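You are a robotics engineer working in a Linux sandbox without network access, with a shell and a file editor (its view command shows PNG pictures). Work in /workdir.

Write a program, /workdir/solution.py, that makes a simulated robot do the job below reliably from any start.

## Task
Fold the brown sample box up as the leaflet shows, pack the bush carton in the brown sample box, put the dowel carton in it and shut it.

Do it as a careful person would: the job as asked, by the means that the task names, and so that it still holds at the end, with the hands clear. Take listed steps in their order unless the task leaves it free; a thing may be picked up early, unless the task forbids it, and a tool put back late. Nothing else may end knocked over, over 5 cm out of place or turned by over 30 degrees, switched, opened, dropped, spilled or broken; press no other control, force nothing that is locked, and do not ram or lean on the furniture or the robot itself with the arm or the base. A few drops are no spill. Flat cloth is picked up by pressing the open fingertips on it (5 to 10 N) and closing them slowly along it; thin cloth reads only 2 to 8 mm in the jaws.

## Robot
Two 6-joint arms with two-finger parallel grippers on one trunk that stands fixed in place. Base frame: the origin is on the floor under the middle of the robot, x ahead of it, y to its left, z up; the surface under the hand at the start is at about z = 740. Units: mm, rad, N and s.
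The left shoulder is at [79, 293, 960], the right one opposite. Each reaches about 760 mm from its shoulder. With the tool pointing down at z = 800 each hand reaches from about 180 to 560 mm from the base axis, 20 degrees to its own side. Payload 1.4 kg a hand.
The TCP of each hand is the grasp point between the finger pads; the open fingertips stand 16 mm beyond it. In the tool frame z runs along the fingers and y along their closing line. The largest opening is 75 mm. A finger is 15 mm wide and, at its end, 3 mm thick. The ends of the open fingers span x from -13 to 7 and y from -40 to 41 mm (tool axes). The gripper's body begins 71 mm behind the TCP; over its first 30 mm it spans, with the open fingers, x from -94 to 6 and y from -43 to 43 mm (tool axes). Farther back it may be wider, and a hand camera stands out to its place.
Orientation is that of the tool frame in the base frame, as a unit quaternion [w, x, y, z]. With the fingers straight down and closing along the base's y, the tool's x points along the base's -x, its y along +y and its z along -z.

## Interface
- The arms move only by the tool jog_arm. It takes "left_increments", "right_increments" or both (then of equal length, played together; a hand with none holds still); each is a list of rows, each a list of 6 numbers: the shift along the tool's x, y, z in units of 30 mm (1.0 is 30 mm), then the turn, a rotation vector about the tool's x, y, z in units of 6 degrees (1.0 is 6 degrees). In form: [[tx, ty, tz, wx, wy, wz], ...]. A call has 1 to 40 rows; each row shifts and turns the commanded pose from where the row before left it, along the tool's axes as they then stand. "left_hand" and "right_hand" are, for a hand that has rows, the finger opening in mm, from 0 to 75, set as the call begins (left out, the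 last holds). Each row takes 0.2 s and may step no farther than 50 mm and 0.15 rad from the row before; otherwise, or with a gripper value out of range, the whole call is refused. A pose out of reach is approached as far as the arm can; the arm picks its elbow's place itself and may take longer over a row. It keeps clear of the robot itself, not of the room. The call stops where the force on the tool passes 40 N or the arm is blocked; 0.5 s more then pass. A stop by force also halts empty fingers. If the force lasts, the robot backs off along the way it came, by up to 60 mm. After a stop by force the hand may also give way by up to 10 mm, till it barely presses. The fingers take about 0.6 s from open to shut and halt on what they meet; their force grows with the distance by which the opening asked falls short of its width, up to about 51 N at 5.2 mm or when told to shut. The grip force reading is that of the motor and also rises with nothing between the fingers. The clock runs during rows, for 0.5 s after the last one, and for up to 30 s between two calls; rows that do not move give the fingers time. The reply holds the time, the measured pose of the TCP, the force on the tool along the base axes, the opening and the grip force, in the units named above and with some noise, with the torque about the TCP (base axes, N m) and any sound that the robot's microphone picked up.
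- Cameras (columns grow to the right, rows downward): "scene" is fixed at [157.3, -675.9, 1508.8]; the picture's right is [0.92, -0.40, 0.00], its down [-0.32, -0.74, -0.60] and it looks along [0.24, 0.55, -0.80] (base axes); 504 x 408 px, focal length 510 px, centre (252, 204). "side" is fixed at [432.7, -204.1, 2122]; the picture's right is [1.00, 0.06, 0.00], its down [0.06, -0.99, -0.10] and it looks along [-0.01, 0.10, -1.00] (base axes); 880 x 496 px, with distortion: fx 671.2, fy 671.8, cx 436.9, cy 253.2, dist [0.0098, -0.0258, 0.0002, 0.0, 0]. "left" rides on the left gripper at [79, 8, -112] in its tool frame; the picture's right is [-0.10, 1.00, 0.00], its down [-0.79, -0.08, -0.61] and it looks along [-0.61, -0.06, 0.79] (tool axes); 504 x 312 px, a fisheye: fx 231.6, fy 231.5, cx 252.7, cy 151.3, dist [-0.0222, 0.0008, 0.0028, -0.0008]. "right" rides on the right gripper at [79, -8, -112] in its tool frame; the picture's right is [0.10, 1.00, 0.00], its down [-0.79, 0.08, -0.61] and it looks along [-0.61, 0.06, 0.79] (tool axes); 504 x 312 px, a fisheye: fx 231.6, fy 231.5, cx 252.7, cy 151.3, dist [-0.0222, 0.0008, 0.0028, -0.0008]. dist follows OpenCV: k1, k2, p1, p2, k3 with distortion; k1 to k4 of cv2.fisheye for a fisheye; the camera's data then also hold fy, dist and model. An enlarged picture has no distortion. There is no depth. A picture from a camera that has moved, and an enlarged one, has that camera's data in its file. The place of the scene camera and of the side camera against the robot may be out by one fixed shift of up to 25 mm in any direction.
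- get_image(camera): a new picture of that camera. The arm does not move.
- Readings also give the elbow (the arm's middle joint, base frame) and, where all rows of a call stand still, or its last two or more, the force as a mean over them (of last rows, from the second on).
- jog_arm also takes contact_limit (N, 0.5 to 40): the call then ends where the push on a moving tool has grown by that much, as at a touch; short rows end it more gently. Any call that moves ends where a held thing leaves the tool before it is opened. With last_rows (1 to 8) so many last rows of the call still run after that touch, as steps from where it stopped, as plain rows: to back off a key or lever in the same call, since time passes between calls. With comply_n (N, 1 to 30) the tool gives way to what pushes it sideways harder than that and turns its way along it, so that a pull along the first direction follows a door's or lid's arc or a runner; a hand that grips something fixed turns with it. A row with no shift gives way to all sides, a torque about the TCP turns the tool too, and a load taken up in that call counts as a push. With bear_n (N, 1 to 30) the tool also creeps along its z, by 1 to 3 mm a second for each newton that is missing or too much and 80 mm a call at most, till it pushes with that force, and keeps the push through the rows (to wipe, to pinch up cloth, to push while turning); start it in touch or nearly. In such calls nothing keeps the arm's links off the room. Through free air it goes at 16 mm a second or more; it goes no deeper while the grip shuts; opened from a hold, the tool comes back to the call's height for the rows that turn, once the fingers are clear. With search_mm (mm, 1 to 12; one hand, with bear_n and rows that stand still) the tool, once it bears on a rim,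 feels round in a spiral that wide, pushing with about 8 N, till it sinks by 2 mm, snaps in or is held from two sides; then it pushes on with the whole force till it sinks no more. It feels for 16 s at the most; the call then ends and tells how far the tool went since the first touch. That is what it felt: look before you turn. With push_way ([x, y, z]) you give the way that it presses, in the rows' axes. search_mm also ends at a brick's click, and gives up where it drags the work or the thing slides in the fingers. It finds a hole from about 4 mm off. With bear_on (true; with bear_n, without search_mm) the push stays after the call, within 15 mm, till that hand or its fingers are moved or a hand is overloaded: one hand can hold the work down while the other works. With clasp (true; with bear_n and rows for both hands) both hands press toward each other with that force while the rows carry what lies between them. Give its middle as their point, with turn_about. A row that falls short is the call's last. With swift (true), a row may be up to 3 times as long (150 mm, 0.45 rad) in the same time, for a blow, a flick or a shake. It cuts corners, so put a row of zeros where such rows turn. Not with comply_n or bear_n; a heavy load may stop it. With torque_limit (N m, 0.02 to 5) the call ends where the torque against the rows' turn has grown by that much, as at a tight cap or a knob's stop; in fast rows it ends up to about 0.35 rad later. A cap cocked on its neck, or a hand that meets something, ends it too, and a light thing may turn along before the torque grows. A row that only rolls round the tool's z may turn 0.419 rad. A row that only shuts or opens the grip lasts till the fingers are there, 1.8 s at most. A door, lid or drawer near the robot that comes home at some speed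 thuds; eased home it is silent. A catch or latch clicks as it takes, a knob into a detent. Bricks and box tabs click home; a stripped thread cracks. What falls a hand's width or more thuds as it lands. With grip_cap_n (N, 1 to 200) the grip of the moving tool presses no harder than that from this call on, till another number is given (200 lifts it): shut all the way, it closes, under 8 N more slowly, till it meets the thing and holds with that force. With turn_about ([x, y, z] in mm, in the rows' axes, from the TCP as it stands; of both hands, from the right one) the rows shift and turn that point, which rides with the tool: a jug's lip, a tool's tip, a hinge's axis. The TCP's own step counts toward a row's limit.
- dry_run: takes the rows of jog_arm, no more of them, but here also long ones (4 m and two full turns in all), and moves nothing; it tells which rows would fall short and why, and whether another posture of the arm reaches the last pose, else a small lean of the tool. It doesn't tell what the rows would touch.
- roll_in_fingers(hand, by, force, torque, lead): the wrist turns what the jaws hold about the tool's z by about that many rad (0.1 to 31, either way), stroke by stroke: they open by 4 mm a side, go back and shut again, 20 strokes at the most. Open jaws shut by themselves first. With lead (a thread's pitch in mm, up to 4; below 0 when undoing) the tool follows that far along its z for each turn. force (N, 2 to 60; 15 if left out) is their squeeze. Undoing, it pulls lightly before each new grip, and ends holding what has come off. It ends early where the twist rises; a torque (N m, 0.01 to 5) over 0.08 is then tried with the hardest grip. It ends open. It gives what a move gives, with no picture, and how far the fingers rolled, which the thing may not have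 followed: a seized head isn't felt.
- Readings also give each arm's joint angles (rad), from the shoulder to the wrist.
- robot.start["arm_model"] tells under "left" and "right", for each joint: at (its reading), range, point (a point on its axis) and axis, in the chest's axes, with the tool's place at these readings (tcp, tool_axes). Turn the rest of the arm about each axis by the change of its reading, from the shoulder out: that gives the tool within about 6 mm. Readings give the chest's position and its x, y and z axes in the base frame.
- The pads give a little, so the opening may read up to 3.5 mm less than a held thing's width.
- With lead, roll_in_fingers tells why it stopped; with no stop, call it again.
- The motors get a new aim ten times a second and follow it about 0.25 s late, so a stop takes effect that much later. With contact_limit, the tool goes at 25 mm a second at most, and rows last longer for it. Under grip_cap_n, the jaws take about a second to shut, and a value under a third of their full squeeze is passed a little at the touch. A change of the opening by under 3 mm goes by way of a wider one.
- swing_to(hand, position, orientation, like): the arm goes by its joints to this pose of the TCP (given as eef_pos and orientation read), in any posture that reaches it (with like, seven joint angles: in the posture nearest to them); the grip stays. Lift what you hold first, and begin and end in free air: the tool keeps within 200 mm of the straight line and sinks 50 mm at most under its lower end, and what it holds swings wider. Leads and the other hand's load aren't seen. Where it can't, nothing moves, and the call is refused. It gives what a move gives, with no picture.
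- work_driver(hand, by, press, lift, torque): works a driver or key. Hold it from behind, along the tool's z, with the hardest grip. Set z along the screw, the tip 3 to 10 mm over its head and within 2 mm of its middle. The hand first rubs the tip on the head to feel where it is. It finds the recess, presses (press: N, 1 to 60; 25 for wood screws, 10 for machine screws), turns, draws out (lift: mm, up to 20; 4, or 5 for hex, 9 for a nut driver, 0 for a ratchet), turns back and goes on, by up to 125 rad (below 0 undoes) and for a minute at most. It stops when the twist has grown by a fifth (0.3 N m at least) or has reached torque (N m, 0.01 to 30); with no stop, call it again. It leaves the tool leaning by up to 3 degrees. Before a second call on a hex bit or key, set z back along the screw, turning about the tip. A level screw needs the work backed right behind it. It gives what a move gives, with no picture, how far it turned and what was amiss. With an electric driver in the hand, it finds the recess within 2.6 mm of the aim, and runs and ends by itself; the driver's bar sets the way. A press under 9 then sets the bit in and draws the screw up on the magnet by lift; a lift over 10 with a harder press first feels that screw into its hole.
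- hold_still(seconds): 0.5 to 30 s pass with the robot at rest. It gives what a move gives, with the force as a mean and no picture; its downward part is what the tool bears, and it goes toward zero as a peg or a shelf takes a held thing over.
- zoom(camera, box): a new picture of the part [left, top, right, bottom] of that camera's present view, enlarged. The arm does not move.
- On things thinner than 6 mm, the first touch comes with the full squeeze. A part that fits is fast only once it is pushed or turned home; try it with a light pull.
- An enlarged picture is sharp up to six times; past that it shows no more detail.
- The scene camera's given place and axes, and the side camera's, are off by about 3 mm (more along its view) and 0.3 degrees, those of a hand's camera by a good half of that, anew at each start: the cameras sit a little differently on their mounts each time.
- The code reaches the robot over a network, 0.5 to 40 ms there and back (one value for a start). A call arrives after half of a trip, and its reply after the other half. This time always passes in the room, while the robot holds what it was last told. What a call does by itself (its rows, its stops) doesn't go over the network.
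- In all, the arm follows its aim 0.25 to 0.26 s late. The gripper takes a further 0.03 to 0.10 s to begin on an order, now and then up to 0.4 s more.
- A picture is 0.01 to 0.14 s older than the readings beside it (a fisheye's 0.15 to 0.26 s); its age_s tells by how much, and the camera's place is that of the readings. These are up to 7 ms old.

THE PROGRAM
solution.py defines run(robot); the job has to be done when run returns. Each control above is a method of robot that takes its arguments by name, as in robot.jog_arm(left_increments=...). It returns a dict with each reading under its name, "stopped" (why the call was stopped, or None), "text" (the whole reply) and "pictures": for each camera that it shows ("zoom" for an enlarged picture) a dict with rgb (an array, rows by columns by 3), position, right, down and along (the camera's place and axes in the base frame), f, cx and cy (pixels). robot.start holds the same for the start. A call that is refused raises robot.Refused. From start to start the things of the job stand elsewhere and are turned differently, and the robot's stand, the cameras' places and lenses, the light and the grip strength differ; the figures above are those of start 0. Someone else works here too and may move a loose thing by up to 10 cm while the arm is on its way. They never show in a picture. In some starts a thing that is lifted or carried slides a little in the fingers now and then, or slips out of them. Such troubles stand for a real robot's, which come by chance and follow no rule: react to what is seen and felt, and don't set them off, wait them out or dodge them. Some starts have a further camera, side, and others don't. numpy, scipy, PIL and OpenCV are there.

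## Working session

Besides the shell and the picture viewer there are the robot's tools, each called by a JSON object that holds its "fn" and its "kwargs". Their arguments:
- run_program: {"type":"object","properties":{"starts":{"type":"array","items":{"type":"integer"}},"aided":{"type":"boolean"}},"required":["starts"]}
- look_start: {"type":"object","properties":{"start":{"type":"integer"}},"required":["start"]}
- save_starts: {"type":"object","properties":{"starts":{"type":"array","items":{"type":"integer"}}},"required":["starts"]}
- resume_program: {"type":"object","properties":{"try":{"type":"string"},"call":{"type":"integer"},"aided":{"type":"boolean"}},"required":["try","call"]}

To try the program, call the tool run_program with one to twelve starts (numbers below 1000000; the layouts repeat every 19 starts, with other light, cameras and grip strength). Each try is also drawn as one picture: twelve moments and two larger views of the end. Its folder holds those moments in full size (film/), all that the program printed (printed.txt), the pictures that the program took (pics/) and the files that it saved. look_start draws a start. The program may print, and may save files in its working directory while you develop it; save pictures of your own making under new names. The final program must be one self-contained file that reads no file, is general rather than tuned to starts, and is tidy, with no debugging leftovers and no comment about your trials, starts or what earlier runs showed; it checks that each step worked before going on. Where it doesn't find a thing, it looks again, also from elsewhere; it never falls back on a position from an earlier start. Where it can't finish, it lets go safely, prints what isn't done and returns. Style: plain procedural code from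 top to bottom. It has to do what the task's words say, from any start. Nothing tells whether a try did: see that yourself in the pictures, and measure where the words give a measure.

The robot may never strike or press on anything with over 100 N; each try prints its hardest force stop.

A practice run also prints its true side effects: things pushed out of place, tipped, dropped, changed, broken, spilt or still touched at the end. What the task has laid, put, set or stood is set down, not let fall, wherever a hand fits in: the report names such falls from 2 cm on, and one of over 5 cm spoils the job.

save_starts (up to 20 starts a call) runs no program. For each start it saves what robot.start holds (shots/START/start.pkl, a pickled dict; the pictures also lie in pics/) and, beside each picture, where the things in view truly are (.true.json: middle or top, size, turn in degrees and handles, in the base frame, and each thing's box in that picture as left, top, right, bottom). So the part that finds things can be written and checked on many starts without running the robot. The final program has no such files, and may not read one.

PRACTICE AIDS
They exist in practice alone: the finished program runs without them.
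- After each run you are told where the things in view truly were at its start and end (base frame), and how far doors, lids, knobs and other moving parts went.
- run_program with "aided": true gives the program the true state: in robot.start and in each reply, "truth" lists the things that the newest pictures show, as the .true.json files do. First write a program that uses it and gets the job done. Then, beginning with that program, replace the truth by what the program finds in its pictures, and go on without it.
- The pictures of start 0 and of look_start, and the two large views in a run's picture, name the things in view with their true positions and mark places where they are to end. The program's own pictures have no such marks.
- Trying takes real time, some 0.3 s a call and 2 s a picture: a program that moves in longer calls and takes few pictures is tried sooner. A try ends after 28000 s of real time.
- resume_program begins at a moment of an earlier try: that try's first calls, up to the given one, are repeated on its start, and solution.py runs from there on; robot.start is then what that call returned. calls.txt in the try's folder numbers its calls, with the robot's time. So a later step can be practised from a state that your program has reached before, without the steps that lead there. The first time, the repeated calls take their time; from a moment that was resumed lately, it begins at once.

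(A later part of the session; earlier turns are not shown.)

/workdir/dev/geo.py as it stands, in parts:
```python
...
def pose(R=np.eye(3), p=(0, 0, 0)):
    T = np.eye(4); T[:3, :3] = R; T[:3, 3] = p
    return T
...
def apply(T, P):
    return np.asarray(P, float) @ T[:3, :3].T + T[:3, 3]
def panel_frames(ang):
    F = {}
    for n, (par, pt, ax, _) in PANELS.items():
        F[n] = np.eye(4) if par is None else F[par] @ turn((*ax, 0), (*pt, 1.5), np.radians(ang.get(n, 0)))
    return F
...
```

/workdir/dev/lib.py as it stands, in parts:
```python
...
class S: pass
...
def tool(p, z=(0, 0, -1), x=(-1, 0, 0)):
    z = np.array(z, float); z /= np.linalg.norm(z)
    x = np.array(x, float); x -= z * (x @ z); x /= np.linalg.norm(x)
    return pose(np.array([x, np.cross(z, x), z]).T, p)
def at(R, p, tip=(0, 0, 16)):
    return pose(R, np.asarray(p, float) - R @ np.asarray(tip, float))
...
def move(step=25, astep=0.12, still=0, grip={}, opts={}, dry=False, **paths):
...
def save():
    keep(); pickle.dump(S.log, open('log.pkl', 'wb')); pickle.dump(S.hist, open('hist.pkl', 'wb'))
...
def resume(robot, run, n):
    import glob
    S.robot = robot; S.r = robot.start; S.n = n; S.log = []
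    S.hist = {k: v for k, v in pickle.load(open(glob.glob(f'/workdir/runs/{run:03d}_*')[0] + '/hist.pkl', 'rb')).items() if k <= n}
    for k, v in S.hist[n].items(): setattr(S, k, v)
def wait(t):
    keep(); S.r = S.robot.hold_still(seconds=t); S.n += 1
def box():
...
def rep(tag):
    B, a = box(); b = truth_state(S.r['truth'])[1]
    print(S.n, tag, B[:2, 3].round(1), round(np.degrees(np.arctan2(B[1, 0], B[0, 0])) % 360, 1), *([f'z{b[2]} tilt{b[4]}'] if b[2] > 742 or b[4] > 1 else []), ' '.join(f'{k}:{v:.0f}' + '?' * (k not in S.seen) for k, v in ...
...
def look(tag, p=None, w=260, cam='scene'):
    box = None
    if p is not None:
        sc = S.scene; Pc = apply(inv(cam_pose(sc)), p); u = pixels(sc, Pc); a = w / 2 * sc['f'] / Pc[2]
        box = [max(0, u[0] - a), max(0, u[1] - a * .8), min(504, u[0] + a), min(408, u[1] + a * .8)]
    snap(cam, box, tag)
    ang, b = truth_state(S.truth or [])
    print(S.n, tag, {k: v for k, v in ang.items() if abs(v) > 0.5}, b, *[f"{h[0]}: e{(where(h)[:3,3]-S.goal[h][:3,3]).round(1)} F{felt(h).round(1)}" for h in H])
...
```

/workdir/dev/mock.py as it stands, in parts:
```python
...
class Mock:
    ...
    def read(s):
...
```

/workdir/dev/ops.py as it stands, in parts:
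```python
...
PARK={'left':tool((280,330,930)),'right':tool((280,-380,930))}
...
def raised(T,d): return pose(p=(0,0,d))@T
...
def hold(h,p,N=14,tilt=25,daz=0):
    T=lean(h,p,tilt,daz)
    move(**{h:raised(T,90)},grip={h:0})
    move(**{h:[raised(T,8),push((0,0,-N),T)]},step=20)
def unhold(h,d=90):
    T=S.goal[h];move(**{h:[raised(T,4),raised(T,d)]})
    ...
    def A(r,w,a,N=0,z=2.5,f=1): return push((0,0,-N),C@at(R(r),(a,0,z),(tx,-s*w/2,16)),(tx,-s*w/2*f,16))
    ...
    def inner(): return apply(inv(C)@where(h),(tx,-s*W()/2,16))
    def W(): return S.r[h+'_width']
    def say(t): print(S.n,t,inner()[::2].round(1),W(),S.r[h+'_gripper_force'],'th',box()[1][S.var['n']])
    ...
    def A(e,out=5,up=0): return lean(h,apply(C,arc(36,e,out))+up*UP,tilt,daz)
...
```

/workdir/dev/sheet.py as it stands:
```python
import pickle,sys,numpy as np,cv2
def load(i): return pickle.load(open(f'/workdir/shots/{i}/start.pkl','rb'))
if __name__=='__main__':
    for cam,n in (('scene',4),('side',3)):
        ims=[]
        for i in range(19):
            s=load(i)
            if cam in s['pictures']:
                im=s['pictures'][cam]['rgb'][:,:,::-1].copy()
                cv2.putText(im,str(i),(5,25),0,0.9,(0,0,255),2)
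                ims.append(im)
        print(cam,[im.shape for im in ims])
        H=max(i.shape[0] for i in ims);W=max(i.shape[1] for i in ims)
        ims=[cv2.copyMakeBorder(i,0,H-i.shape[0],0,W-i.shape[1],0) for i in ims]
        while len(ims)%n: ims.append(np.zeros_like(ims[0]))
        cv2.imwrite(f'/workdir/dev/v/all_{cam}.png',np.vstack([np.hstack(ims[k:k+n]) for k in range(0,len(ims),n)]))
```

```bash
cd /workdir/dev; cat ops.py mock.py show.py
```

```text
from lib import *
PARK={'left':tool((280,330,930)),'right':tool((280,-380,930))}
UP=np.array([0,0,1.])
def crease(B,n,along=0,ang={}):
    par,pt,ax,_=PANELS[n]
    R=np.array([[-ax[1],ax[0],0],[-ax[0],-ax[1],0],[0,0,1.]]).T
    return B@panel_frames(ang)[par]@pose(R,(*pt,0))@pose(p=(0,along,0))
def home_az(h,p): return np.degrees(np.arctan2(*(S.arm[h]['point'][0]-p)[1::-1]))
def lean(h,p,tilt,daz=0):
    a=home_az(h,p)
    return at(facing(a,-tilt)@rot([0,0,-np.radians(daz)]),p)
def raised(T,d): return pose(p=(0,0,d))@T
def tip(h): return apply(where(h),(0,0,16))
def rolled(r,s): return rot([0,-np.radians(r),0])@facing(90*s)
def drag(B,G,pts,N=8):
    def T(h,B): 
        p=apply(B,(*pts[h],2));return lean(h,p,20)
    move(**{h:raised(T(h,B),50) for h in pts},grip={h:0 for h in pts})
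    move(**{h:[raised(T(h,B),5),push((0,0,-N),T(h,B))] for h in pts},step=12)
    off={h:tip(h)-apply(B,(*pts[h],2)) for h in pts}
    for k in range(3):
        P={}
        for h in pts:
            d=(apply(G,(*pts[h],2))+off[h]-tip(h))*[1,1,0];L=np.linalg.norm(d)
            P[h]=(d/max(L,6)*.4*N-N*UP,L)
        print('err',[P[h][1].round(1) for h in pts])
        if max(P[h][1] for h in pts)<4: break
        n=int(max(P[h][1] for h in pts)/12)+2
        move(**{h:[push(P[h][0],T(h,between(B,G,j/n))) for j in range(1,n+1)] for h in pts},step=50);B=G
        rep('drag')
    move(**{h:[push((0,0,-3),T(h,G)),raised(T(h,G),15),raised(T(h,G),60)] for h in pts});rep('up')
def calibrate(h,B):
    obs=[]
    c=B[:3,3]+[0,60 if h=='left' else -60,0]
    for dx,dy,z,daz,pitch,roll in ((0,0,130,0,-10,0),(-40,60,90,60,-15,0),(-40,-60,90,-60,-15,0),(0,60,60,-70,10,20),(0,-60,60,70,10,-20),(-60,0,150,0,10,0),(20,0,60,0,-35,0),(0,80,80,0,-10,25),(0,-30,80,0,-10,-25)):
        p=c+[dx,dy,z]
        T=pose(facing(home_az(h,p)+daz,pitch,roll),p)
        if solve(h,T,S.q[h])[1]>1: print('skip',dx,dy);continue
        move(**{h:T},still=1)
        pic=snap(h);C0=cam_pose(pic)
        C,n,m,cov,_=vis0.fit_cam(pic,C0,B)
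        cov=cov*0.5**2+np.diag([.4]*3+[.002]*3)**2
        obs.append((joints(h),inv(read_pose(S.r,h))@C0,C,np.linalg.cholesky(np.linalg.inv(cov)).T))
    move(**{h:PARK[h]})
    fit_cal(h,obs);S.goal[h]=true_pose(h,S.q[h])
def hold(h,p,N=14,tilt=25,daz=0):
    T=lean(h,p,tilt,daz)
    move(**{h:raised(T,90)},grip={h:0})
    move(**{h:[raised(T,8),push((0,0,-N),T)]},step=20)
def unhold(h,d=90):
    T=S.goal[h];move(**{h:[raised(T,4),raised(T,d)]})
def arc(r,th,out=0):
    t=np.radians(th);return np.array([r*np.cos(t)+out*np.sin(t),0,1.5+r*np.sin(t)-out*np.cos(t)])
def crease_pass(h,C,width,s,th0,top=55,over=55,pitch=20,dwell=7,carry=None):
    tx=5 if pitch>0 else -8 if pitch<0 else 0
    def R(r): return rolled(r,s)@rot([0,-np.radians(pitch),0])
    def A(r,w,a,N=0,z=2.5,f=1): return push((0,0,-N),C@at(R(r),(a,0,z),(tx,-s*w/2,16)),(tx,-s*w/2*f,16))
    def M(r,d,N=0,x=0): return push((0,0,-N),C@at(R(r),arc(d,90+r)+[x,0,0],(tx,0,16)))
    def inner(): return apply(inv(C)@where(h),(tx,-s*W()/2,16))
    def W(): return S.r[h+'_width']
    def say(t): print(S.n,t,inner()[::2].round(1),W(),S.r[h+'_gripper_force'],'th',box()[1][S.var['n']])
    free={'grip_cap_n':200};span=width*np.cos(np.radians(th0))
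    if th0<22:
        w=width+8
        move(**{h:A(0,w,-1,z=75)},grip={h:w},opts=free)
        move(**{h:[A(-3.5,w,-1,z=6),A(-3.5,w,-1,12,f=.3)]},step=12)
        C=C@pose(p=(0,0,inner()[2]-2.5))
        move(**{h:A(-3.8,width-1,0,14,f=.3)},grip={h:width-3.5},still=2);say('grip')
        move(**{h:A(4,W(),2,13)},astep=.06)
        move(**{h:A(4,W(),2,13)},grip={h:width-7.5},still=2);say('tight')
        w=W()
        move(**{h:[A(r,w,4,N) for r,N in ((15,12),(28,9),(top,5))]},astep=.06);say('lifted')
    elif th0<40:
        w=span+14
        move(**{h:A(0,w,-5,z=75)},grip={h:w},opts=free)
        move(**{h:[A(0,w,-5,z=6),A(0,w,-5,10)]},step=12)
        C=C@pose(p=(0,0,inner()[2]-2.5))
        move(**{h:A(0,w-10,-5,11)},grip={h:0},opts={'grip_cap_n':5},still=6);say('close')
        w=W()
        if w>12: move(**{h:[A(r,w-r/12,-3,N) for r,N in ((20,10),(top,7))]},astep=.06);say('rolled')
    else:
        w=span+22
        move(**{h:M(0,80,x=span/2+1)},grip={h:w},opts=free)
        move(**{h:M(0,15,x=span/2+1)},step=15)
        move(**{h:M(0,15,2)},grip={h:0},opts={'grip_cap_n':15},step=5,still=4);say('pinch')
        move(**{h:[M(25,16,3),M(over,17,6)]},astep=.08);say('over')
        wait(dwell)
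        move(**{h:M(-3,16,1)},astep=.1)
        if carry is not None:
            C=carry@C
            move(**{h:M(0,17)},step=12,astep=.04,still=1);rep('carried')
        move(**{h:M(-3,16)},grip={h:45},still=2,opts=free)
        move(**{h:M(0,85)});rep('let go')
        return
    wait(dwell)
    move(**{h:A(top,70,0,4)},grip={h:70},still=1,opts=free)
    move(**{h:[A(top*.7,70,-8,z=15),A(0,70,-12,z=80)]});rep('let go')
def crease_it(h,n,along,width,s,target=75,carry=None,**kw):
    S.var['n']=n
    for k in range(6):
        B,ang=box()
        if ang[n]>target: return
        crease_pass(h,crease(B,n,along,ang),width,s,ang[n],carry=None if carry is None else carry@inv(B),**kw)
def ear(h,n,tilt,over=135,dwell=6):
    B,ang=box();C=crease(B,n,0,ang)
    sx=1 if n[-1]=='+' else -1
    C=C@pose(p=(0,(inv(C)@B@panel_frames(ang)['side'+n[-1]]@[sx*(91.5+36),0,0,1])[1],0))
    d=C[:3,:3]@arc(1e3,over);p=C[:3,3]
    daz=(np.degrees(np.arctan2(d[1],d[0]))-home_az(h,p)+90)%180-90
    def A(e,out=5,up=0): return lean(h,apply(C,arc(36,e,out))+up*UP,tilt,daz)
    e0=ang[n]
    move(**{h:A(e0,30,50)},grip={h:0})
    move(**{h:[A(e0,30)]+[A(e,o) for e,o in zip(np.linspace(e0,over,12),np.linspace(12,4,12))]},step=12);rep(n)
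    wait(dwell)
    move(**{h:[A(over-20,6),A(over-45,10),A(70,20),A(70,20,50)]},step=15);rep('off')
import sys,glob,re,os,runpy
sys.path.insert(0,'/workdir/dev')
import lib
from lib import *
import sheet
src=open('/workdir/solution.py').read()
m=re.search(r'resume\(robot, ?(\d+), ?(\d+)\)',src)
st=sheet.load(0)
class Mock:
    mock=1
    def __init__(s):
        s.B=flat_pose(*np.load('/workdir/dev/true_poses.npy')[0]);s.ang={}
        s.T={h:read_pose(st,h) for h in H};s.w={h:75 for h in H};s.q={h:np.array(st[h+'_joint angles'])[J6] for h in H};s.A={h:arm_from(st,h) for h in H}
        if m:
            hs=pickle.load(open(glob.glob(f'/workdir/runs/{int(m[1]):03d}_*')[0]+'/hist.pkl','rb'))[int(m[2])]
            s.T=dict(hs['cmd']);s.q=dict(hs['q']);s.w=dict(hs.get('width',s.w));s.ang=dict(hs['var'].get('ang',{}));s.A=hs['arm']
        if len(sys.argv)>1: v=eval(sys.argv[1]);s.B=flat_pose(v[0],v[1],np.radians(v[2]))
        if len(sys.argv)>2: s.ang.update(eval(sys.argv[2]))
        s.start={**st,**s.read()}
    def read(s):
        r={'stopped':None,'text':'time_s','pictures':{'x':st['pictures']['scene']},'time_s':0}
        for h in H:
            x,y,z,w=Rot.from_matrix(s.T[h][:3,:3]).as_quat()
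            s.q[h]=ik(s.A[h],s.T[h],s.q[h])[0]
            r.update({h+'_eef_pos':s.T[h][:3,3],h+'_orientation':[w,x,y,z],h+'_width':s.w[h],h+'_gripper_force':0,h+'_joint angles':np.insert(s.q[h],2,0),h+'_force':[0,0,0]})
        inv_n={v:k for k,v in NAMES.items()}
        r['truth']=[dict(name='brown sample box',centre=list(s.B[:3,3]),yaw=0,tilt=0)]+[dict(name='brown sample box '+inv_n[n],now=s.ang.get(n,0),pivot=apply(s.B,(*PANELS[n][1],1))) for n in inv_n]
        return r
    def jog_arm(s,**k):
        for h in H:
            for v in k.get(h+'_increments',[]):
                v=np.array(v)
                if np.linalg.norm(v[:3])*30>50 or np.linalg.norm(v[3:])*np.radians(6)>.15: print('  ROW TOO LONG',S.n+1,v.round(2))
                s.T[h]=s.T[h]@pose(rot(np.radians(v[3:]*6)),v[:3]*30);s.q[h]=ik(s.A[h],s.T[h],s.q[h],4)[0]
            s.w[h]=k.get(h+'_hand',s.w[h])
            assert 0<=s.w[h]<=75
        return s.read()
    def __getattr__(s,n): return lambda **k:s.read()
os.chdir('/tmp')
lib.rep=lambda *a:None
runpy.run_path('/workdir/solution.py')['run'](Mock())
print('mock done')
import sys,glob
from viz import *
run=sorted(glob.glob('/workdir/runs/*'))[-1] if sys.argv[1]=='-' else glob.glob(f'/workdir/runs/{sys.argv[1]}*')[0]
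L=pickle.load(open(run+'/log.pkl','rb'))
n=int(sys.argv[2]);sc=float(sys.argv[3])
if len(sys.argv)>4: L=eval('L['+sys.argv[4]+']')
def g(p): return 170/max(np.percentile(p['rgb'],90),60)
grid([label(bgr(e['pic'],sc,g(e['pic'])),f"{e['n']} {e['tag']}") for e in L],n)
```

View /workdir/start0/pics/000_scene.png

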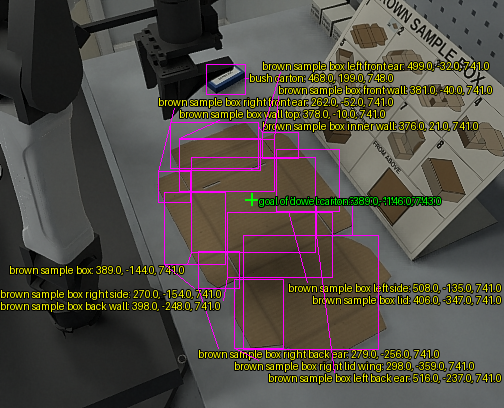

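```bash
cd /workdir; cat runs/034_start0/solution.py 2>/dev/null | head -60; ls runs/034_start0 runs/033_start0; cat runs/033_start0/printed.txt | tail -40; cat dev/vis0.py dev/viz.py
```

```text
import sys; sys.path.insert(0,'/workdir/dev')
from ops import *
def run(robot):
  try:
    resume(robot,26,45)
    crease_it('right','side-',-30,55.3,-1,carry=flat_pose(395,-20,np.radians(173)))
    crease_it('right','side+',40,55.3,1,top=53,over=55,pitch=25,carry=flat_pose(395,-20,np.radians(173)))
    move(right=raised(S.goal['right'],40))
    hold('left',apply(box()[0],(0,-115,2)),12)
    ear('right','bear+',10);ear('right','bear-',20)
    unhold('left')
    hold('right',apply(box()[0],(0,115,2)),12)
    ear('left','fear+',10);ear('left','fear-',20)
    unhold('right')
    move(**PARK)
    look('end',box()[0][:3,3],500)
  finally: save()
runs/033_start0:
calls.txt
film
film.png
hist.pkl
log.pkl
pics
printed.txt
solution.py

runs/034_start0:
calls.txt
film
film.png
hist.pkl
log.pkl
pics
printed.txt
solution.py
78 pinch [391.2 -23. ] 173.7 side-:90 w 0.0 2.6
79 25 [391.2 -23. ] 173.7 side-:114 w 0.0 2.6
15.3 [ 1.2  0.1 -4. ]
80 40 [392.8 -22.8] 173.9 side-:129 w 0.0 2.6
15.4 [ 1.  -0.  -5.5]
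81 50 [393.  -22.8] 174.0 side-:138 fear-:-2 bear-:-2 w 0.0 2.7
15.7 [ 1.4 -0.1 -6.1]
82 60 [393.  -22.8] 174.0 side-:143 fear-:-13 bear-:-13 w 0.0 4.7
14.7 [ 0.4 -0.2 -6.5]
83 66 [393.  -22.8] 174.0 side-:147 fear-:-22 bear-:-22 w 0.0 6.2
17.5 [-0.5 -0.3 -7.8]
85 over {'side-': 151.6, 'bear-': -40.1, 'fear-': -39.8} [393.0, -23.0, 741.0, 174.0, 0] l: e[0.7 0.4 0.1] F[-0.  -0.1 -0.2] r: e[0.2 2.5 1. ] F[-0.4 -0.5 -7.3]
87 open [392.3 -23.3] 174.0 side-:90 fear-:-18 bear-:-18 w 0.0 39.6
88 up [392.3 -23.3] 174.0 side-:90 fear-:-18 bear-:-18 w 0.0 39.6
90 land [2.5 3.3] 61.8 0.1 th 0.2
91 grip [8.1 3.3] 48.8 5.5 th 0.4
92 lifted [4.7 5.7] 47.3 0.0 th 13.8
95 let go [392. -24.] 173.9 side+:13 side-:89 fear-:-18 bear-:-18 w 0.0 70.3
97 land [2.3 3.5] 61.4 0.0 th 13.5
98 grip [6.4 3.6] 50.8 12.6 th 13.5
99 lifted [0.9 5. ] 47.7 0.0 th 30.9
102 let go [390.6 -24. ] 173.7 side+:31 side-:89 fear-:-18 bear-:-18 w 0.0 70.5
104 land [-1.5  3.2] 61.4 0.1 th 30.9
105 close [-0.1  3.1] 50.3 4.0 th 31.1
106 rolled [-2.   5.1] 43.2 3.3 th 85.6
107 wait [-2.1  5.2] 43.2 3.7 th 85.7
108 39.75 [-0.8  4.7] 43.2 3.6 th 74.7
109 26.5 [0.7 5.3] 43.2 3.4 th 61.7
110 13.25 [2.1 5.2] 43.2 3.2 th 49.1
111 0 [3.5 5.5] 43.2 3.1 th 35.4
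113 let go [390.5 -24.2] 173.4 side+:37 side-:89 fear-:-18 bear-:-18 w 0.0 55.1
115 land [-1.8  3.1] 58.1 0.1 th 36.6
116 close [2.1 3.1] 28.2 1.8 th 60.9
117 rolled [-8.   3.5] 10.8 8.4 th 126.5
118 wait [-8.   3.5] 10.7 8.3 th 126.6
119 39.75 [-8.7  2.5] 4.2 6.9 th 123.7
120 over [-7.8  4. ] 3.5 3.6 th 119.4
124 let go [400.4 -26.3] 172.1 side+:72 side-:88 fear-:-18 bear-:-18 w 0.0 55.2
126 end {'fear+': -1.1, 'bear-': -18.1, 'side+': 72.2} [400.0, -26.0, 741.0, 172.0, 0] l: e[1.2 0.3 1.4] F[-0.1  0.  -1.2] r: e[ 0.6  1.  -0.3] F[-0.2 -0.2  0.2]
import numpy as np,cv2
from geo import *
def brown(rgb):
    im=cv2.GaussianBlur(rgb.astype('f4'),(0,0),0.7)
    return (im[...,0]-im[...,2])/(im.sum(-1)+12), im.mean(-1)
def inside(poly,P):
    poly=np.asarray(poly,float);a=poly;b=np.roll(poly,-1,0)
    x,y=P[...,0,None],P[...,1,None]
    c=((a[:,1]>y)!=(b[:,1]>y))&(x<(b[:,0]-a[:,0])*(y-a[:,1])/(b[:,1]-a[:,1]+1e-12)+a[:,0])
    return c.sum(-1)%2==1
def flat_edges(step=4):
    P=[];N=[]
    for n,(_,_,_,poly) in PANELS.items():
        poly=np.array(poly,float)
        for a,b in zip(poly,np.roll(poly,-1,0)):
            L=np.linalg.norm(b-a)
            if L<6: continue
            t=(b-a)/L;nn=np.array([t[1],-t[0]])
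            for s in np.arange(3,L-2.9,step):
                p=a+t*s
                if any(inside(q[3],p+nn*d) for q in PANELS.values() for d in (1,5)): continue
                P.append(p);N.append(nn)
    return np.array(P),np.array(N)
EP,EN=flat_edges()
def sample(im,u): return cv2.remap(im,u[...,0].astype('f4'),u[...,1].astype('f4'),cv2.INTER_LINEAR,borderMode=cv2.BORDER_CONSTANT,borderValue=np.nan)
def find_edges(pic,M,rng,BL):
    # M: box->camera
    b,l=BL
    eye=inv(M)[:3,3]
    P=np.c_[EP,np.where(((eye[:2]-EP)*EN).sum(1)>0,0.5,3.)]
    T=np.c_[-EN[:,1],EN[:,0],0*EN[:,0]]
    u=pixels(pic,apply(M,P));t=pixels(pic,apply(M,P+T))-u;o=pixels(pic,apply(M,P+np.c_[EN,0*EN[:,0]]))-u
    n=np.c_[t[:,1],-t[:,0]];n/=np.linalg.norm(n,axis=1)[:,None];n*=np.sign((n*o).sum(1))[:,None]
    s=np.arange(-rng-4,rng+4.01,0.5)
    U=u[:,None]+n[:,None]*s[:,None]
    pb=sample(b,U);pl=sample(l,U)
    g=pb[:,6:-10]-pb[:,10:-6]
    ok=(pb[:,:-16]>0.09)&(pb[:,16:]<0.06)&(pl[:,16:]>0.75*pl[:,:-16])
    g=np.nan_to_num(np.where(ok,g,0))
    k=g.argmax(1);i=np.arange(len(k));good=(g[i,k]>0.04)&(k>0)&(k<g.shape[1]-1)
    k=np.clip(k,1,g.shape[1]-2)
    d=(g[i,k-1]-g[i,k+1])/(2*(g[i,k-1]-2*g[i,k]+g[i,k+1])-1e-9)
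    off=s[8:-8][k]+np.clip(d,-1,1)*0.5
    return P[good],(u+n*off[:,None])[good],n[good]
def fit_cam(pic,C,B):
    from scipy.optimize import least_squares
    BL=brown(pic['rgb']);x=np.zeros(6)
    f=lambda x:C@pose(rot(x[3:]),x[:3])
    for rng in (25,15,8,4,3):
        P,u,n=find_edges(pic,inv(f(x))@B,rng,BL)
        res=lambda x:np.r_[((pixels(pic,apply(inv(f(x))@B,P))-u)*n).sum(1),x[:3]/10]
        s=least_squares(res,x,loss='soft_l1',f_scale=rng/10,x_scale=[1,1,1,.005,.005,.005]);x=s.x
    cov=np.linalg.inv(s.jac.T@s.jac)
    return f(x),len(P),np.median(abs(s.fun)),cov,(P,u,n)
import numpy as np,cv2,pickle
from geo import *
def draw_box(im,pic,C,B,ang={},col=(0,255,0),sc=1):
    F=panel_frames(ang)
    for n,(_,_,_,poly) in PANELS.items():
        P=np.array([(x,y,3.) for x,y in poly+poly[:1]])
        P=np.concatenate([np.linspace(a,b,8) for a,b in zip(P[:-1],P[1:])])
        u=(pixels(pic,apply(inv(C)@B@F[n],P))+0.5)*sc-0.5
        cv2.polylines(im,[np.round(np.clip(u,-5e3,5e3)*16).astype(np.int32)],False,col,1,cv2.LINE_AA,4)
def bgr(pic,sc=1,gain=1.4):
    im=cv2.convertScaleAbs(pic['rgb'][:,:,::-1],alpha=gain)
    return cv2.resize(im,None,fx=sc,fy=sc,interpolation=cv2.INTER_CUBIC if sc>1 else cv2.INTER_AREA) if sc!=1 else im.copy()
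def label(im,t):
    cv2.putText(im,str(t),(3,14),0,0.5,(0,0,255),1,cv2.LINE_AA); return im
def grid(ims,n,out='/workdir/dev/v/a.png'):
    H=max(i.shape[0] for i in ims);W=max(i.shape[1] for i in ims)
    ims=[cv2.copyMakeBorder(i,0,H-i.shape[0],0,W-i.shape[1],0) for i in ims]
    while len(ims)%n: ims.append(np.zeros_like(ims[0]))
    cv2.imwrite(out,np.vstack([np.hstack(ims[k:k+n]) for k in range(0,len(ims),n)]))
```

```bash
cd /workdir; cat runs/035_start0/printed.txt | head -40; cat runs/034_start0/printed.txt | head -30; cat runs/032_start0/printed.txt | head -30; cat runs/026_start0/solution.py
```

```text
0 -3.5 land [-1.5  1.1] [61.4 -2.8] 63.1 0.1
0 -3.5 grip [ 4.7 -0.1] [56.7 -2.4] 52.0 0.2
0 -3.5 more [ 6.5 -0.2] [55.3 -2.6] 48.9 7.0
10 -3.5 land [-2.2  1.4] [60.4 -2.6] 62.7 0.0
10 -3.5 grip [ 5.2 -0.4] [56.7 -2.8] 51.5 0.0
10 -3.5 more [ 6.  -0.2] [55.7 -2.5] 49.7 10.9
20 -3.5 land [-3.9  1.9] [59.4 -2.4] 63.4 0.0
20 -3.5 grip [ 3.3 -0.1] [55.8 -2.8] 52.6 6.9
20 -3.5 more [ 5.6 -0.2] [54.4 -2.7] 48.8 5.2
20 -6 land [-1.7  3.9] [61.3 -2.7] 63.4 0.0
20 -6 grip [8.6 1.1] [59.7 -2.8] 51.2 0.1
67 grip {} [348.0, -63.0, 741.0, -177.0, 0] l: e[0.7 0.4 0.1] F[-0.  -0.1 -0.2] r: e[ 6.7 -0.  -0.5] F[ -0.1   0.3 -13.4]
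20 -6 more [11.1  0.5] [59.2 -3. ] 48.2 0.1
-10 -3.5 land [-0.3  0.6] [62.5 -2.7] 62.9 0.0
-10 -3.5 grip [ 4.  -0.6] [57.9 -3.1] 54.0 9.6
-10 -3.5 more [ 6.8 -0.6] [56.4 -2.8] 49.7 9.6
0 -2 land [-4.6  0.3] [58.9 -2.7] 63.6 0.0
0 -2 grip [0.4 0.1] [53.3 -1.8] 52.9 6.9
0 -2 more [2.7 0.1] [52.4 -1.6] 49.7 8.5
0 -5 land [-2.3  3. ] [60.8 -2.5] 63.3 0.1
0 -5 grip [8.3 0. ] [59.4 -3. ] 51.2 0.2
0 -5 more [9.1 0. ] [57.8 -3. ] 48.8 2.1
90 tips {} [341.0, -63.0, 742.0, -177.0, 0] l: e[0.7 0.4 0.1] F[-0.  -0.1 -0.2] r: e[ 0.6  0.4 -2.2] F[-0.4 -0.3  1.2]
92 tips {} [341.0, -63.0, 742.0, -177.0, 0] l: e[0.7 0.4 0.1] F[-0.  -0.1 -0.2] r: e[ 0.9 -0.2 -0.7] F[-0.1 -0.1  0.3]
48 grip [5.2 0.4] 51.9 0.0 th 0.0
50 tight [4.6 0.9] 47.7 0.1 th 0.1
51 lifted [5.1 4.8] 47.5 0.1 th 0.0
54 let go [345.8 -62.9] 183.7  w 0.0 70.5
57 grip [4.1 0.7] 52.1 0.1 th 0.0
59 tight [4.2 1. ] 47.8 0.1 th 0.1
60 lifted [4.1 5. ] 47.7 0.0 th 0.0
63 let go [340.8 -64.1] 183.7  w 0.0 69.5
66 grip [5.4 0.4] 51.7 2.9 th 0.0
68 tight [4.6 0.8] 48.0 0.1 th 0.1
69 lifted [4.3 5.5] 47.7 0.1 th 0.0
72 let go [335.2 -65.4] 184.2  w 0.0 69.7
75 grip [5.1 0.5] 51.9 2.1 th 0.0
77 tight [5.  1.1] 47.1 0.0 th 0.0
78 lifted [4.1 5.1] 46.9 0.0 th 0.0
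81 let go [330.  -65.9] 184.4  w 0.0 69.9
84 grip [3.7 0.8] 51.7 0.5 th 0.0
86 tight [3.4 1.2] 47.3 0.0 th 0.0
87 lifted [2.2 4.6] 47.1 0.0 th 0.1
90 let go [323.8 -66.6] 184.8  w 0.0 69.9
93 grip [3.9 0.2] 51.7 0.2 th 0.0
95 tight [3.4 0.8] 47.5 0.1 th 0.0
96 lifted [3.8 4.9] 47.2 0.2 th 0.0
99 let go [316.2 -67.5] 185.2  w 0.0 70.2
  BODY 100 right 158
   [100] ["right hand out of reach, approached as far as the arm can: row 10 (row 10: the arm would meet the robot's body; short by 20.0 mm and 0.0 rad)"]
Traceback (most recent call last):
47 land [-0.2  0.9] 61.1 0.2 th 0.1
48 grip [6.6 0.6] 49.5 7.0 th 0.6
49 lifted [2.9 6.8] 49.5 6.8 th 57.2
52 let go [351.6 -63.8] 183.6 side-:30 w 0.0 70.5
54 land [-4.9  1. ] 61.4 0.0 th 30.3
55 close [-3.5  1.2] 50.6 4.4 th 30.8
56 rolled [ 1.5 11.2] 35.8 8.8 th 93.8
57 wait [ 1.6 11.3] 35.6 7.8 th 93.9
58 41.25 [ 3.2 10.7] 35.2 5.5 th 82.7
59 27.5 [ 5.3 10.5] 34.8 4.0 th 69.8
60 13.75 [8.2 9.6] 34.6 2.8 th 57.2
61 0 [11.6  9.4] 31.5 4.5 th 47.4
63 let go [356.  -64.4] 184.3 side-:47 w 0.0 54.5
65 land [-5.3  1.1] 51.5 0.0 th 47.4
66 close [-1.5  1.4] 21.1 1.9 th 69.4
67 rolled [-2.8  4.2] 10.1 12.0 th 131.5
68 wait [-3.   4.3] 11.6 7.8 th 130.0
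69 41.25 [-3.   3.6] 2.9 7.7 th 128.9
70 over [-2.2  4.5] 2.9 7.9 th 123.6
74 carried [393.1 -22.8] 174.1 side-:89 w 0.0 2.6
Traceback (most recent call last):
  File "solution.py", line 6, in run
    crease_it('right','side-',-20,55.3,-1,carry=flat_pose(398,-20,np.radians(173)),top=55)
    ~~~~~~~~~^^^^^^^^^^^^^^^^^^^^^^^^^^^^^^^^^^^^^^^^^^^^^^^^^^^^^^^^^^^^^^^^^^^^^^^^^^^^^
  File "/workdir/dev/ops.py", line 181, in crease_it
    crease_pass(h,crease(B,n,along,ang),width,s,ang[n],carry=None if carry is None else carry@inv(B),**kw)
import sys; sys.path.insert(0,'/workdir/dev')
from ops import *
def run(robot):
  try:
    init(robot)
    move(left=PARK['left'])
    S.cal=pickle.load(open('/workdir/dev/cal_0.pkl','rb'));S.goal={h:where(h) for h in H}
    B,_=box();rep('start')
    drag(B,flat_pose(340,-40,np.pi),{'left':(0,-110),'right':(0,170)})
    move(**PARK)
    B,_=box()
    for h in H: calibrate(h,B)
    look('cal',B[:3,3],600)
    lift('right',crease(box()[0],'side+',50),55.3,1,42)
    lift('right',crease(box()[0],'side-',-20),55.3,-1,50)
    move(**PARK)
    look('end',B[:3,3],500)
  finally: save()
```

```bash
cd /workdir; python3 - <<'E'
s=open('dev/ops.py').read()
a=s.index("    if th0<22:");b=s.index("    elif th0<40:")
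s=s[:a]+'''    if th0<22:
        w=width+8
        move(**{h:A(0,w,-1,z=75)},grip={h:w},opts=free)
        move(**{h:[A(-2.3,w,-1,z=6),A(-2.3,w,-1,12,f=.5)]},step=12)
        z=inner()[2]+2;w=width-3.5
        for k in range(4):
            move(**{h:A(-2.3,w+2,0,14,z,f=.5)},grip={h:w},still=1);say('grip')
            if S.r[h+'_gripper_force']>4: break
            w-=3.2
        a=np.clip(inner()[0],0,6)
        move(**{h:A(5,W(),a,13,z)},astep=.06)
        for r,N in ((22,10),(top,5)):
            if S.r[h+'_gripper_force']<7: w-=3.2
            move(**{h:A(r,w+2,a,N,z+1)},astep=.06,grip={h:w});say('lifted')
'''+s[b:]
s=s.replace("        C=C@pose(p=(0,0,inner()[2]-2.5))\n","")
open('dev/ops.py','w').write(s)
E
cp runs/034_start0/solution.py solution.py; cd dev; python3 mock.py "(351,-63,183)" 2>&1 | tail -20
```

```text
180 grip [ 37.4 -32.9] 51.8 0 th 0
  BODY 181 right 187
181 grip [ 37.2 -32.7] 48.599999999999994 0 th 0
  BODY 182 right 189
182 grip [ 37.1 -32.6] 45.39999999999999 0 th 0
  BODY 183 right 191
183 grip [ 36.9 -32.4] 42.19999999999999 0 th 0
  BODY 184 right 194
185 lifted [  8.4 -25.2] 35.79999999999998 0 th 0
186 lifted [ -4.1 -30.3] 32.59999999999998 0 th 0
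  BODY 189 right 197
  BODY 190 right 197
  BODY 193 right 174
  BODY 194 right 162
  BODY 196 right 165
  BODY 204 left 167
  BODY 205 left 167
  BODY 207 left 167
214 end {} [np.float64(351.0), np.float64(-63.0), np.float64(740.0), 0, 0] l: e[-0.  0.  0.] F[0. 0. 0.] r: e[-0.  0.  0.] F[0. 0. 0.]
mock done
```

{"fn": "resume_program", "kwargs": {"try": "026_start0", "call": 45, "aided": true}}

```text
start 0: the program ran to its end; ended at 315 s after 85 calls; force stops 0; side effects: none; picture: runs/036_start0/film.png
truly, at the start (base frame, mm): brown sample box middle [389.0, -144.0, 741.0], turned -175.0 degrees; bush carton middle [468.0, 199.0, 748.0], turned 18.0 degrees; brown sample box inside top [389.0, -146.0, 743.0], turned -175.0 degrees; dowel carton middle [366.0, 298.0, 748.0], turned -1.0 degrees; brown sample box inner wall middle [376.0, 21.0, 741.0], turned to -0.0 degrees (shut 90.0, open 0.0); brown sample box wall top middle [378.0, -10.0, 741.0], turned to -0.0 degrees (shut 90.0, open 0.0); brown sample box right side middle [270.0, -154.0, 741.0], turned to -0.0 degrees (shut 90.0, open 0.0); brown sample box right front ear middle [262.0, -52.0, 741.0], turned to -0.0 degrees (shut 90.0, open 0.0); brown sample box front wall middle [381.0, -40.0, 741.0], turned to -0.0 degrees (shut 90.0, open 0.0); brown sample box right back ear middle [279.0, -256.0, 741.0], turned to 0.0 degrees (shut 90.0, open 0.0); brown sample box left front ear middle [499.0, -32.0, 741.0], turned to -0.0 degrees (shut 90.0, open 0.0); brown sample box back wall middle [398.0, -248.0, 741.0], turned to -0.0 degrees (shut 90.0, open 0.0); brown sample box left side middle [508.0, -135.0, 741.0], turned to -0.0 degrees (shut 90.0, open 0.0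); brown sample box right lid wing middle [298.0, -359.0, 741.0], turned to 0.0 degrees (shut 90.0, open 0.0); brown sample box lid middle [406.0, -347.0, 741.0], turned to 0.0 degrees (shut 90.0, open 0.0); brown sample box left back ear middle [516.0, -237.0, 741.0], turned to 0.0 degrees (shut 90.0, open 0.0)
truly, at the end (base frame, mm): brown sample box middle [395.0, -18.0, 742.0], turned 172.0 degrees; bush carton middle [469.0, 204.0, 748.0], turned 14.0 degrees; brown sample box inside top [394.0, -20.0, 743.0], turned 172.0 degrees; dowel carton middle [366.0, 298.0, 748.0], turned -1.0 degrees; brown sample box lid flap middle [354.0, -313.0, 742.0], turned to 0.4 degrees (shut 90.0, open 0.0); brown sample box right lid wing middle [259.0, -208.0, 742.0], turned to 0.2 degrees (shut 90.0, open 0.0); brown sample box lid middle [367.0, -219.0, 741.0], turned to 0.0 degrees (shut 90.0, open 0.0); brown sample box right front ear middle [315.0, 97.0, 769.0], turned to 1.2 degrees (shut 90.0, open 0.0); brown sample box inner wall middle [417.0, 146.0, 743.0], turned to 0.9 degrees (shut 90.0, open 0.0); brown sample box left lid wing middle [473.0, -237.0, 742.0], turned to 0.3 degrees (shut 90.0, open 0.0); brown sample box wall top middle [413.0, 116.0, 742.0], turned to 1.2 degrees (shut 90.0, open 0.0); brown sample box right back ear middle [287.0, -107.0, 769.0], turned to 0.6 degrees (shut 90.0, open 0.0); brown sample box front wall middle [409.0, 85.0, 742.0], turned to 0.1 degrees (shut 90.0, open 0.0); brown sample box back wall middle [380.0, -121.0, 742.0], turned to -0.0 degrees (shut 90.0, open 0.0); brown sample box left back ear middle [472.0, -132.0, 769.0], turned to 6.4 degrees (shut 90.0, open 0.0); brown sample box right side middle [301.0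, -5.0, 769.0], turned to 82.6 degrees (shut 90.0, open 0.0)
truly, parts that move: brown sample box inner wall turns from 90 (shut) to 0 (open) degrees: -0 at the start, -0 to 1 on the way, 0.9 at the end; brown sample box wall top turns from 90 (shut) to 0 (open) degrees: -0 at the start, -0.2 to 1.3 on the way, 1.2 at the end; brown sample box right side turns from 90 (shut) to 0 (open) degrees: -0 at the start, -0 to 140.3 on the way, 82.6 at the end; brown sample box right front ear turns from 90 (shut) to 0 (open) degrees: -0 at the start, -8.6 to 1.3 on the way, 1.2 at the end; brown sample box front wall turns from 90 (shut) to 0 (open) degrees: -0 at the start, -0.1 to 0.5 on the way, 0.1 at the end; brown sample box right back ear turns from 90 (shut) to 0 (open) degrees: 0 at the start, -8.8 to 1.2 on the way, 0.6 at the end; brown sample box left front ear turns from 90 (shut) to 0 (open) degrees: -0 at the start, -10.8 to 5.9 on the way, 5.9 at the end; brown sample box back wall turns from 90 (shut) to 0 (open) degrees: -0 at the start, -2.1 to 0.5 on the way, -0 at the end
48 grip [0.3 0. ] 53.7 8.1 th 0.9
50 lifted [-1.5  2.3] 53.0 3.9 th 24.5
51 lifted [1.  4.8] 48.6 0.1 th 4.5
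54 let go [345.6 -63.8] 183.2 side-:5 w 0.0 69.5
57 grip [0.5 0.2] 52.8 7.5 th 5.6
59 lifted [-0.9  2.9] 50.4 9.1 th 29.4
60 lifted [-1.4  4.7] 48.5 0.1 th 28.0
63 let go [344.9 -64.3] 183.7 side-:28 w 0.0 69.5
66 close [-8.8  1. ] 57.5 4.5 th 28.5
67 rolled [-3.9  4.6] 44.6 4.5 th 84.8
70 let go [343.1 -66.1] 184.9 side-:48 w 0.0 69.5
73 pinch [-19.2  11.8] 29.6 1.3 th 48.7
  BODY 74 right 184
74 over [-19.7   4.7] 3.1 15.9 th 139.8
77 carried [392.  -20.2] 173.4 z749.0 tilt3 side-:87 w 0.0 2.6
79 let go [392.3 -20.5] 173.4 side-:82 w 0.0 45.2
82 grip [6.6 2.7] 53.0 3.9 th 0.4
83 grip [7.7 2.6] 51.2 11.3 th 0.8
85 lifted [4.8 3.9] 51.0 9.9 th 23.2
86 lifted [2.9 5.2] 50.4 7.3 th 53.8
89 let go [390.8 -20.5] 173.5 side+:28 side-:82 w 0.0 70.5
92 close [0.3 3. ] 51.4 7.1 th 28.2
93 rolled [-2.   5.5] 43.2 5.9 th 82.9
96 let go [391.2 -20.9] 173.5 side+:47 side-:82 w 0.0 70.2
99 pinch [-10.9  15.4] 23.8 5.9 th 56.3
100 over [-22.5   9.7] 3.0 15.3 th 139.5
103 carried [396.  -17.9] 172.5 side+:89 side-:82 w 0.0 2.6
105 let go [396.  -17.9] 172.5 side+:83 side-:82 w 0.0 45.1
110 bear+ [396.  -17.9] 172.5 side+:120 side-:82 w 0.0 0.0
112 off [396.2 -17.9] 172.5 side+:83 side-:82 w 0.0 0.0
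114 bear- [396.2 -17.9] 172.5 side+:83 side-:113 bear-:8 back:-2 w 0.0 0.0
116 off [394.8 -18.4] 171.9 side+:83 side-:82 bear-:7 w 0.0 0.0
121 fear+ [394.9 -18.4] 171.9 side+:120 side-:82 bear-:7 w 0.0 0.0
123 off [395.2 -18.3] 171.7 side+:83 side-:82 bear-:7 w 0.0 0.0
125 fear- [395.2 -18.8] 171.7 side+:83 side-:104 fear-:5 bear-:7 w 0.0 0.0
127 off [394.7 -17.9] 172.1 side+:83 side-:82 fear-:6 bear-:6 w 0.0 0.0
130 end {'fear+': 1.2, 'inner': 0.9, 'top': 1.2, 'bear+': 0.6, 'bear-': 6.4, 'side+': 82.6} [395.0, -18.0, 742.0, 172.0, 0] l: e[ 3.6 -1.5 -1. ] F[-0.2  0.4  0.4] r: e[-1.4  2.1 -0.1] F[-0.2 -0.3  0.2]
```

```bash
cd /workdir; ls runs/036_start0/film; cat runs/036_start0/calls.txt | tail -28 | cut -c1-150
```

```text
00_75s.png
01_88s.png
02_103s.png
03_117s.png
04_138s.png
05_157s.png
06_176s.png
07_197s.png
08_226s.png
09_251s.png
10_284s.png
11_315s.png
103 229.4 s jog_arm
104 230.6 s jog_arm
105 231.7 s jog_arm
106 232.7 s jog_arm
107 235.7 s jog_arm
108 238.4 s jog_arm
109 240.4 s jog_arm
110 244.5 s jog_arm
111 251.1 s hold_still
112 253.4 s jog_arm
113 256.6 s jog_arm
114 260.8 s jog_arm
115 267.3 s hold_still
116 269.7 s jog_arm
117 272.2 s jog_arm
118 275.3 s jog_arm
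119 278.1 s jog_arm
120 279.6 s jog_arm
121 283.8 s jog_arm
122 290.3 s hold_still
123 292.7 s jog_arm
124 295.9 s jog_arm
125 300.1 s jog_arm
126 306.6 s hold_still
127 309.0 s jog_arm
128 311.5 s jog_arm
129 314.9 s jog_arm
130 314.9 s zoom
```

View /workdir/runs/036_start0/film.png

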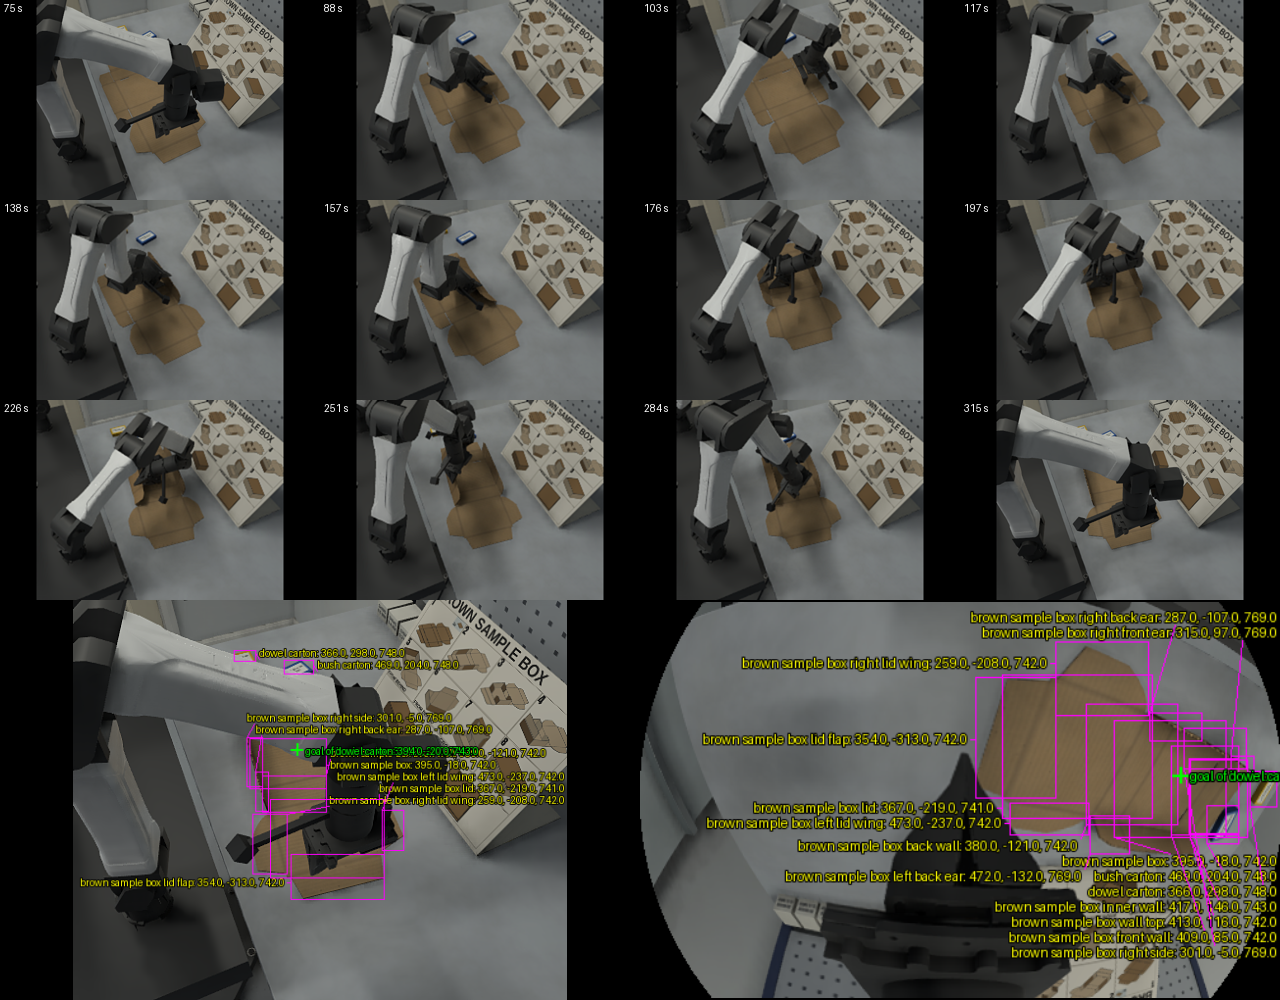

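```bash
cd /workdir
cat >> dev/ops.py <<'E'
def ear(h,n,pitch=20,over=140,dwell=6,r=38,depth=30,side=85):
    B,ang=box();sn='side'+n[-1];sx=1 if n[-1]=='+' else -1;sy=1 if n[0]=='b' else -1
    def E(e,sg,up=0,w=0):
        F=B@panel_frames({sn:sg,n:e})[n]
        R=tool((0,0,0),(-sx,0,0),(0,sy,0))[:3,:3]@rot([0,np.radians(pitch),0])
        return raised(F@at(R,(sx*(144.8-depth),sy*(73.3+r),1.5)),up)
    e0=ang[n];s0=ang[sn]
    move(**{h:E(e0,s0,depth+40)},grip={h:36},opts={'grip_cap_n':200})
    move(**{h:E(e0,s0)},step=20)
    move(**{h:E(e0,side)},grip={h:0},opts={'grip_cap_n':10},still=4);rep('pinch')
    for k in ((45,90),(110,over)):
        move(**{h:[E(e,side) for e in np.linspace(*k,5)]},astep=.12);rep(n)
    wait(dwell)
    move(**{h:[E(e,side) for e in np.linspace(over-10,85,5)]})
    move(**{h:E(85,side)},grip={h:20},opts={'grip_cap_n':200},still=1)
    move(**{h:E(85,side,depth+40)});rep('off')
E
cat > solution.py <<'E'
import sys; sys.path.insert(0,'/workdir/dev')
from ops import *
def run(robot):
  try:
    resume(robot,36,106)
    move(right=raised(S.goal['right'],40))
    hold('left',apply(box()[0],(0,-115,2)),12)
    ear('right','bear+',10);ear('right','bear-',20)
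    unhold('left')
    hold('right',apply(box()[0],(0,115,2)),12)
    ear('left','fear+',10);ear('left','fear-',30)
    unhold('right')
    move(**PARK)
    look('end',box()[0][:3,3],400)
  finally: save()
E
cd dev; python3 - <<'E'
from ops import *
R=tool((0,0,0),(0,0,-1),(1,0,0))[:3,:3]@rot([0,np.radians(20),0]);print(R.round(2))
E
python3 mock.py "(396,-18,172.5)" 2>&1 | tail -20
```

```text
[[ 0.94  0.    0.34]
 [ 0.   -1.    0.  ]
 [ 0.34  0.   -0.94]]
Traceback (most recent call last):
  File "/workdir/dev/mock.py", line 41, in <module>
    runpy.run_path('/workdir/solution.py')['run'](Mock())
    ~~~~~~~~~~~~~~~~~~~~~~~~~~~~~~~~~~~~~~~~~~~~~^^^^^^^^
  File "/workdir/solution.py", line 8, in run
    ear('right','bear+',10);ear('right','bear-',20)
    ~~~^^^^^^^^^^^^^^^^^^^^
  File "/workdir/dev/ops.py", line 130, in ear
    move(**{h:[E(e,side) for e in np.linspace(*k,5)]},astep=.12);rep(n)
    ~~~~^^^^^^^^^^^^^^^^^^^^^^^^^^^^^^^^^^^^^^^^^^^^^^^^^^^^^^^^
  File "/workdir/dev/lib.py", line 80, in move
    if e > 1: raise RuntimeError(f'UNREACHABLE {h} {T[:3, 3].round()} {q.round(2)} {e:.1f}')
              ^^^^^^^^^^^^^^^^^^^^^^^^^^^^^^^^^^^^^^^^^^^^^^^^^^^^^^^^^^^^^^^^^^^^^^^^^^^^^^
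RuntimeError: UNREACHABLE right [327. -83. 783.] [ 0.92  0.37  2.35  0.24  1.76 -2.04] 6.9
```

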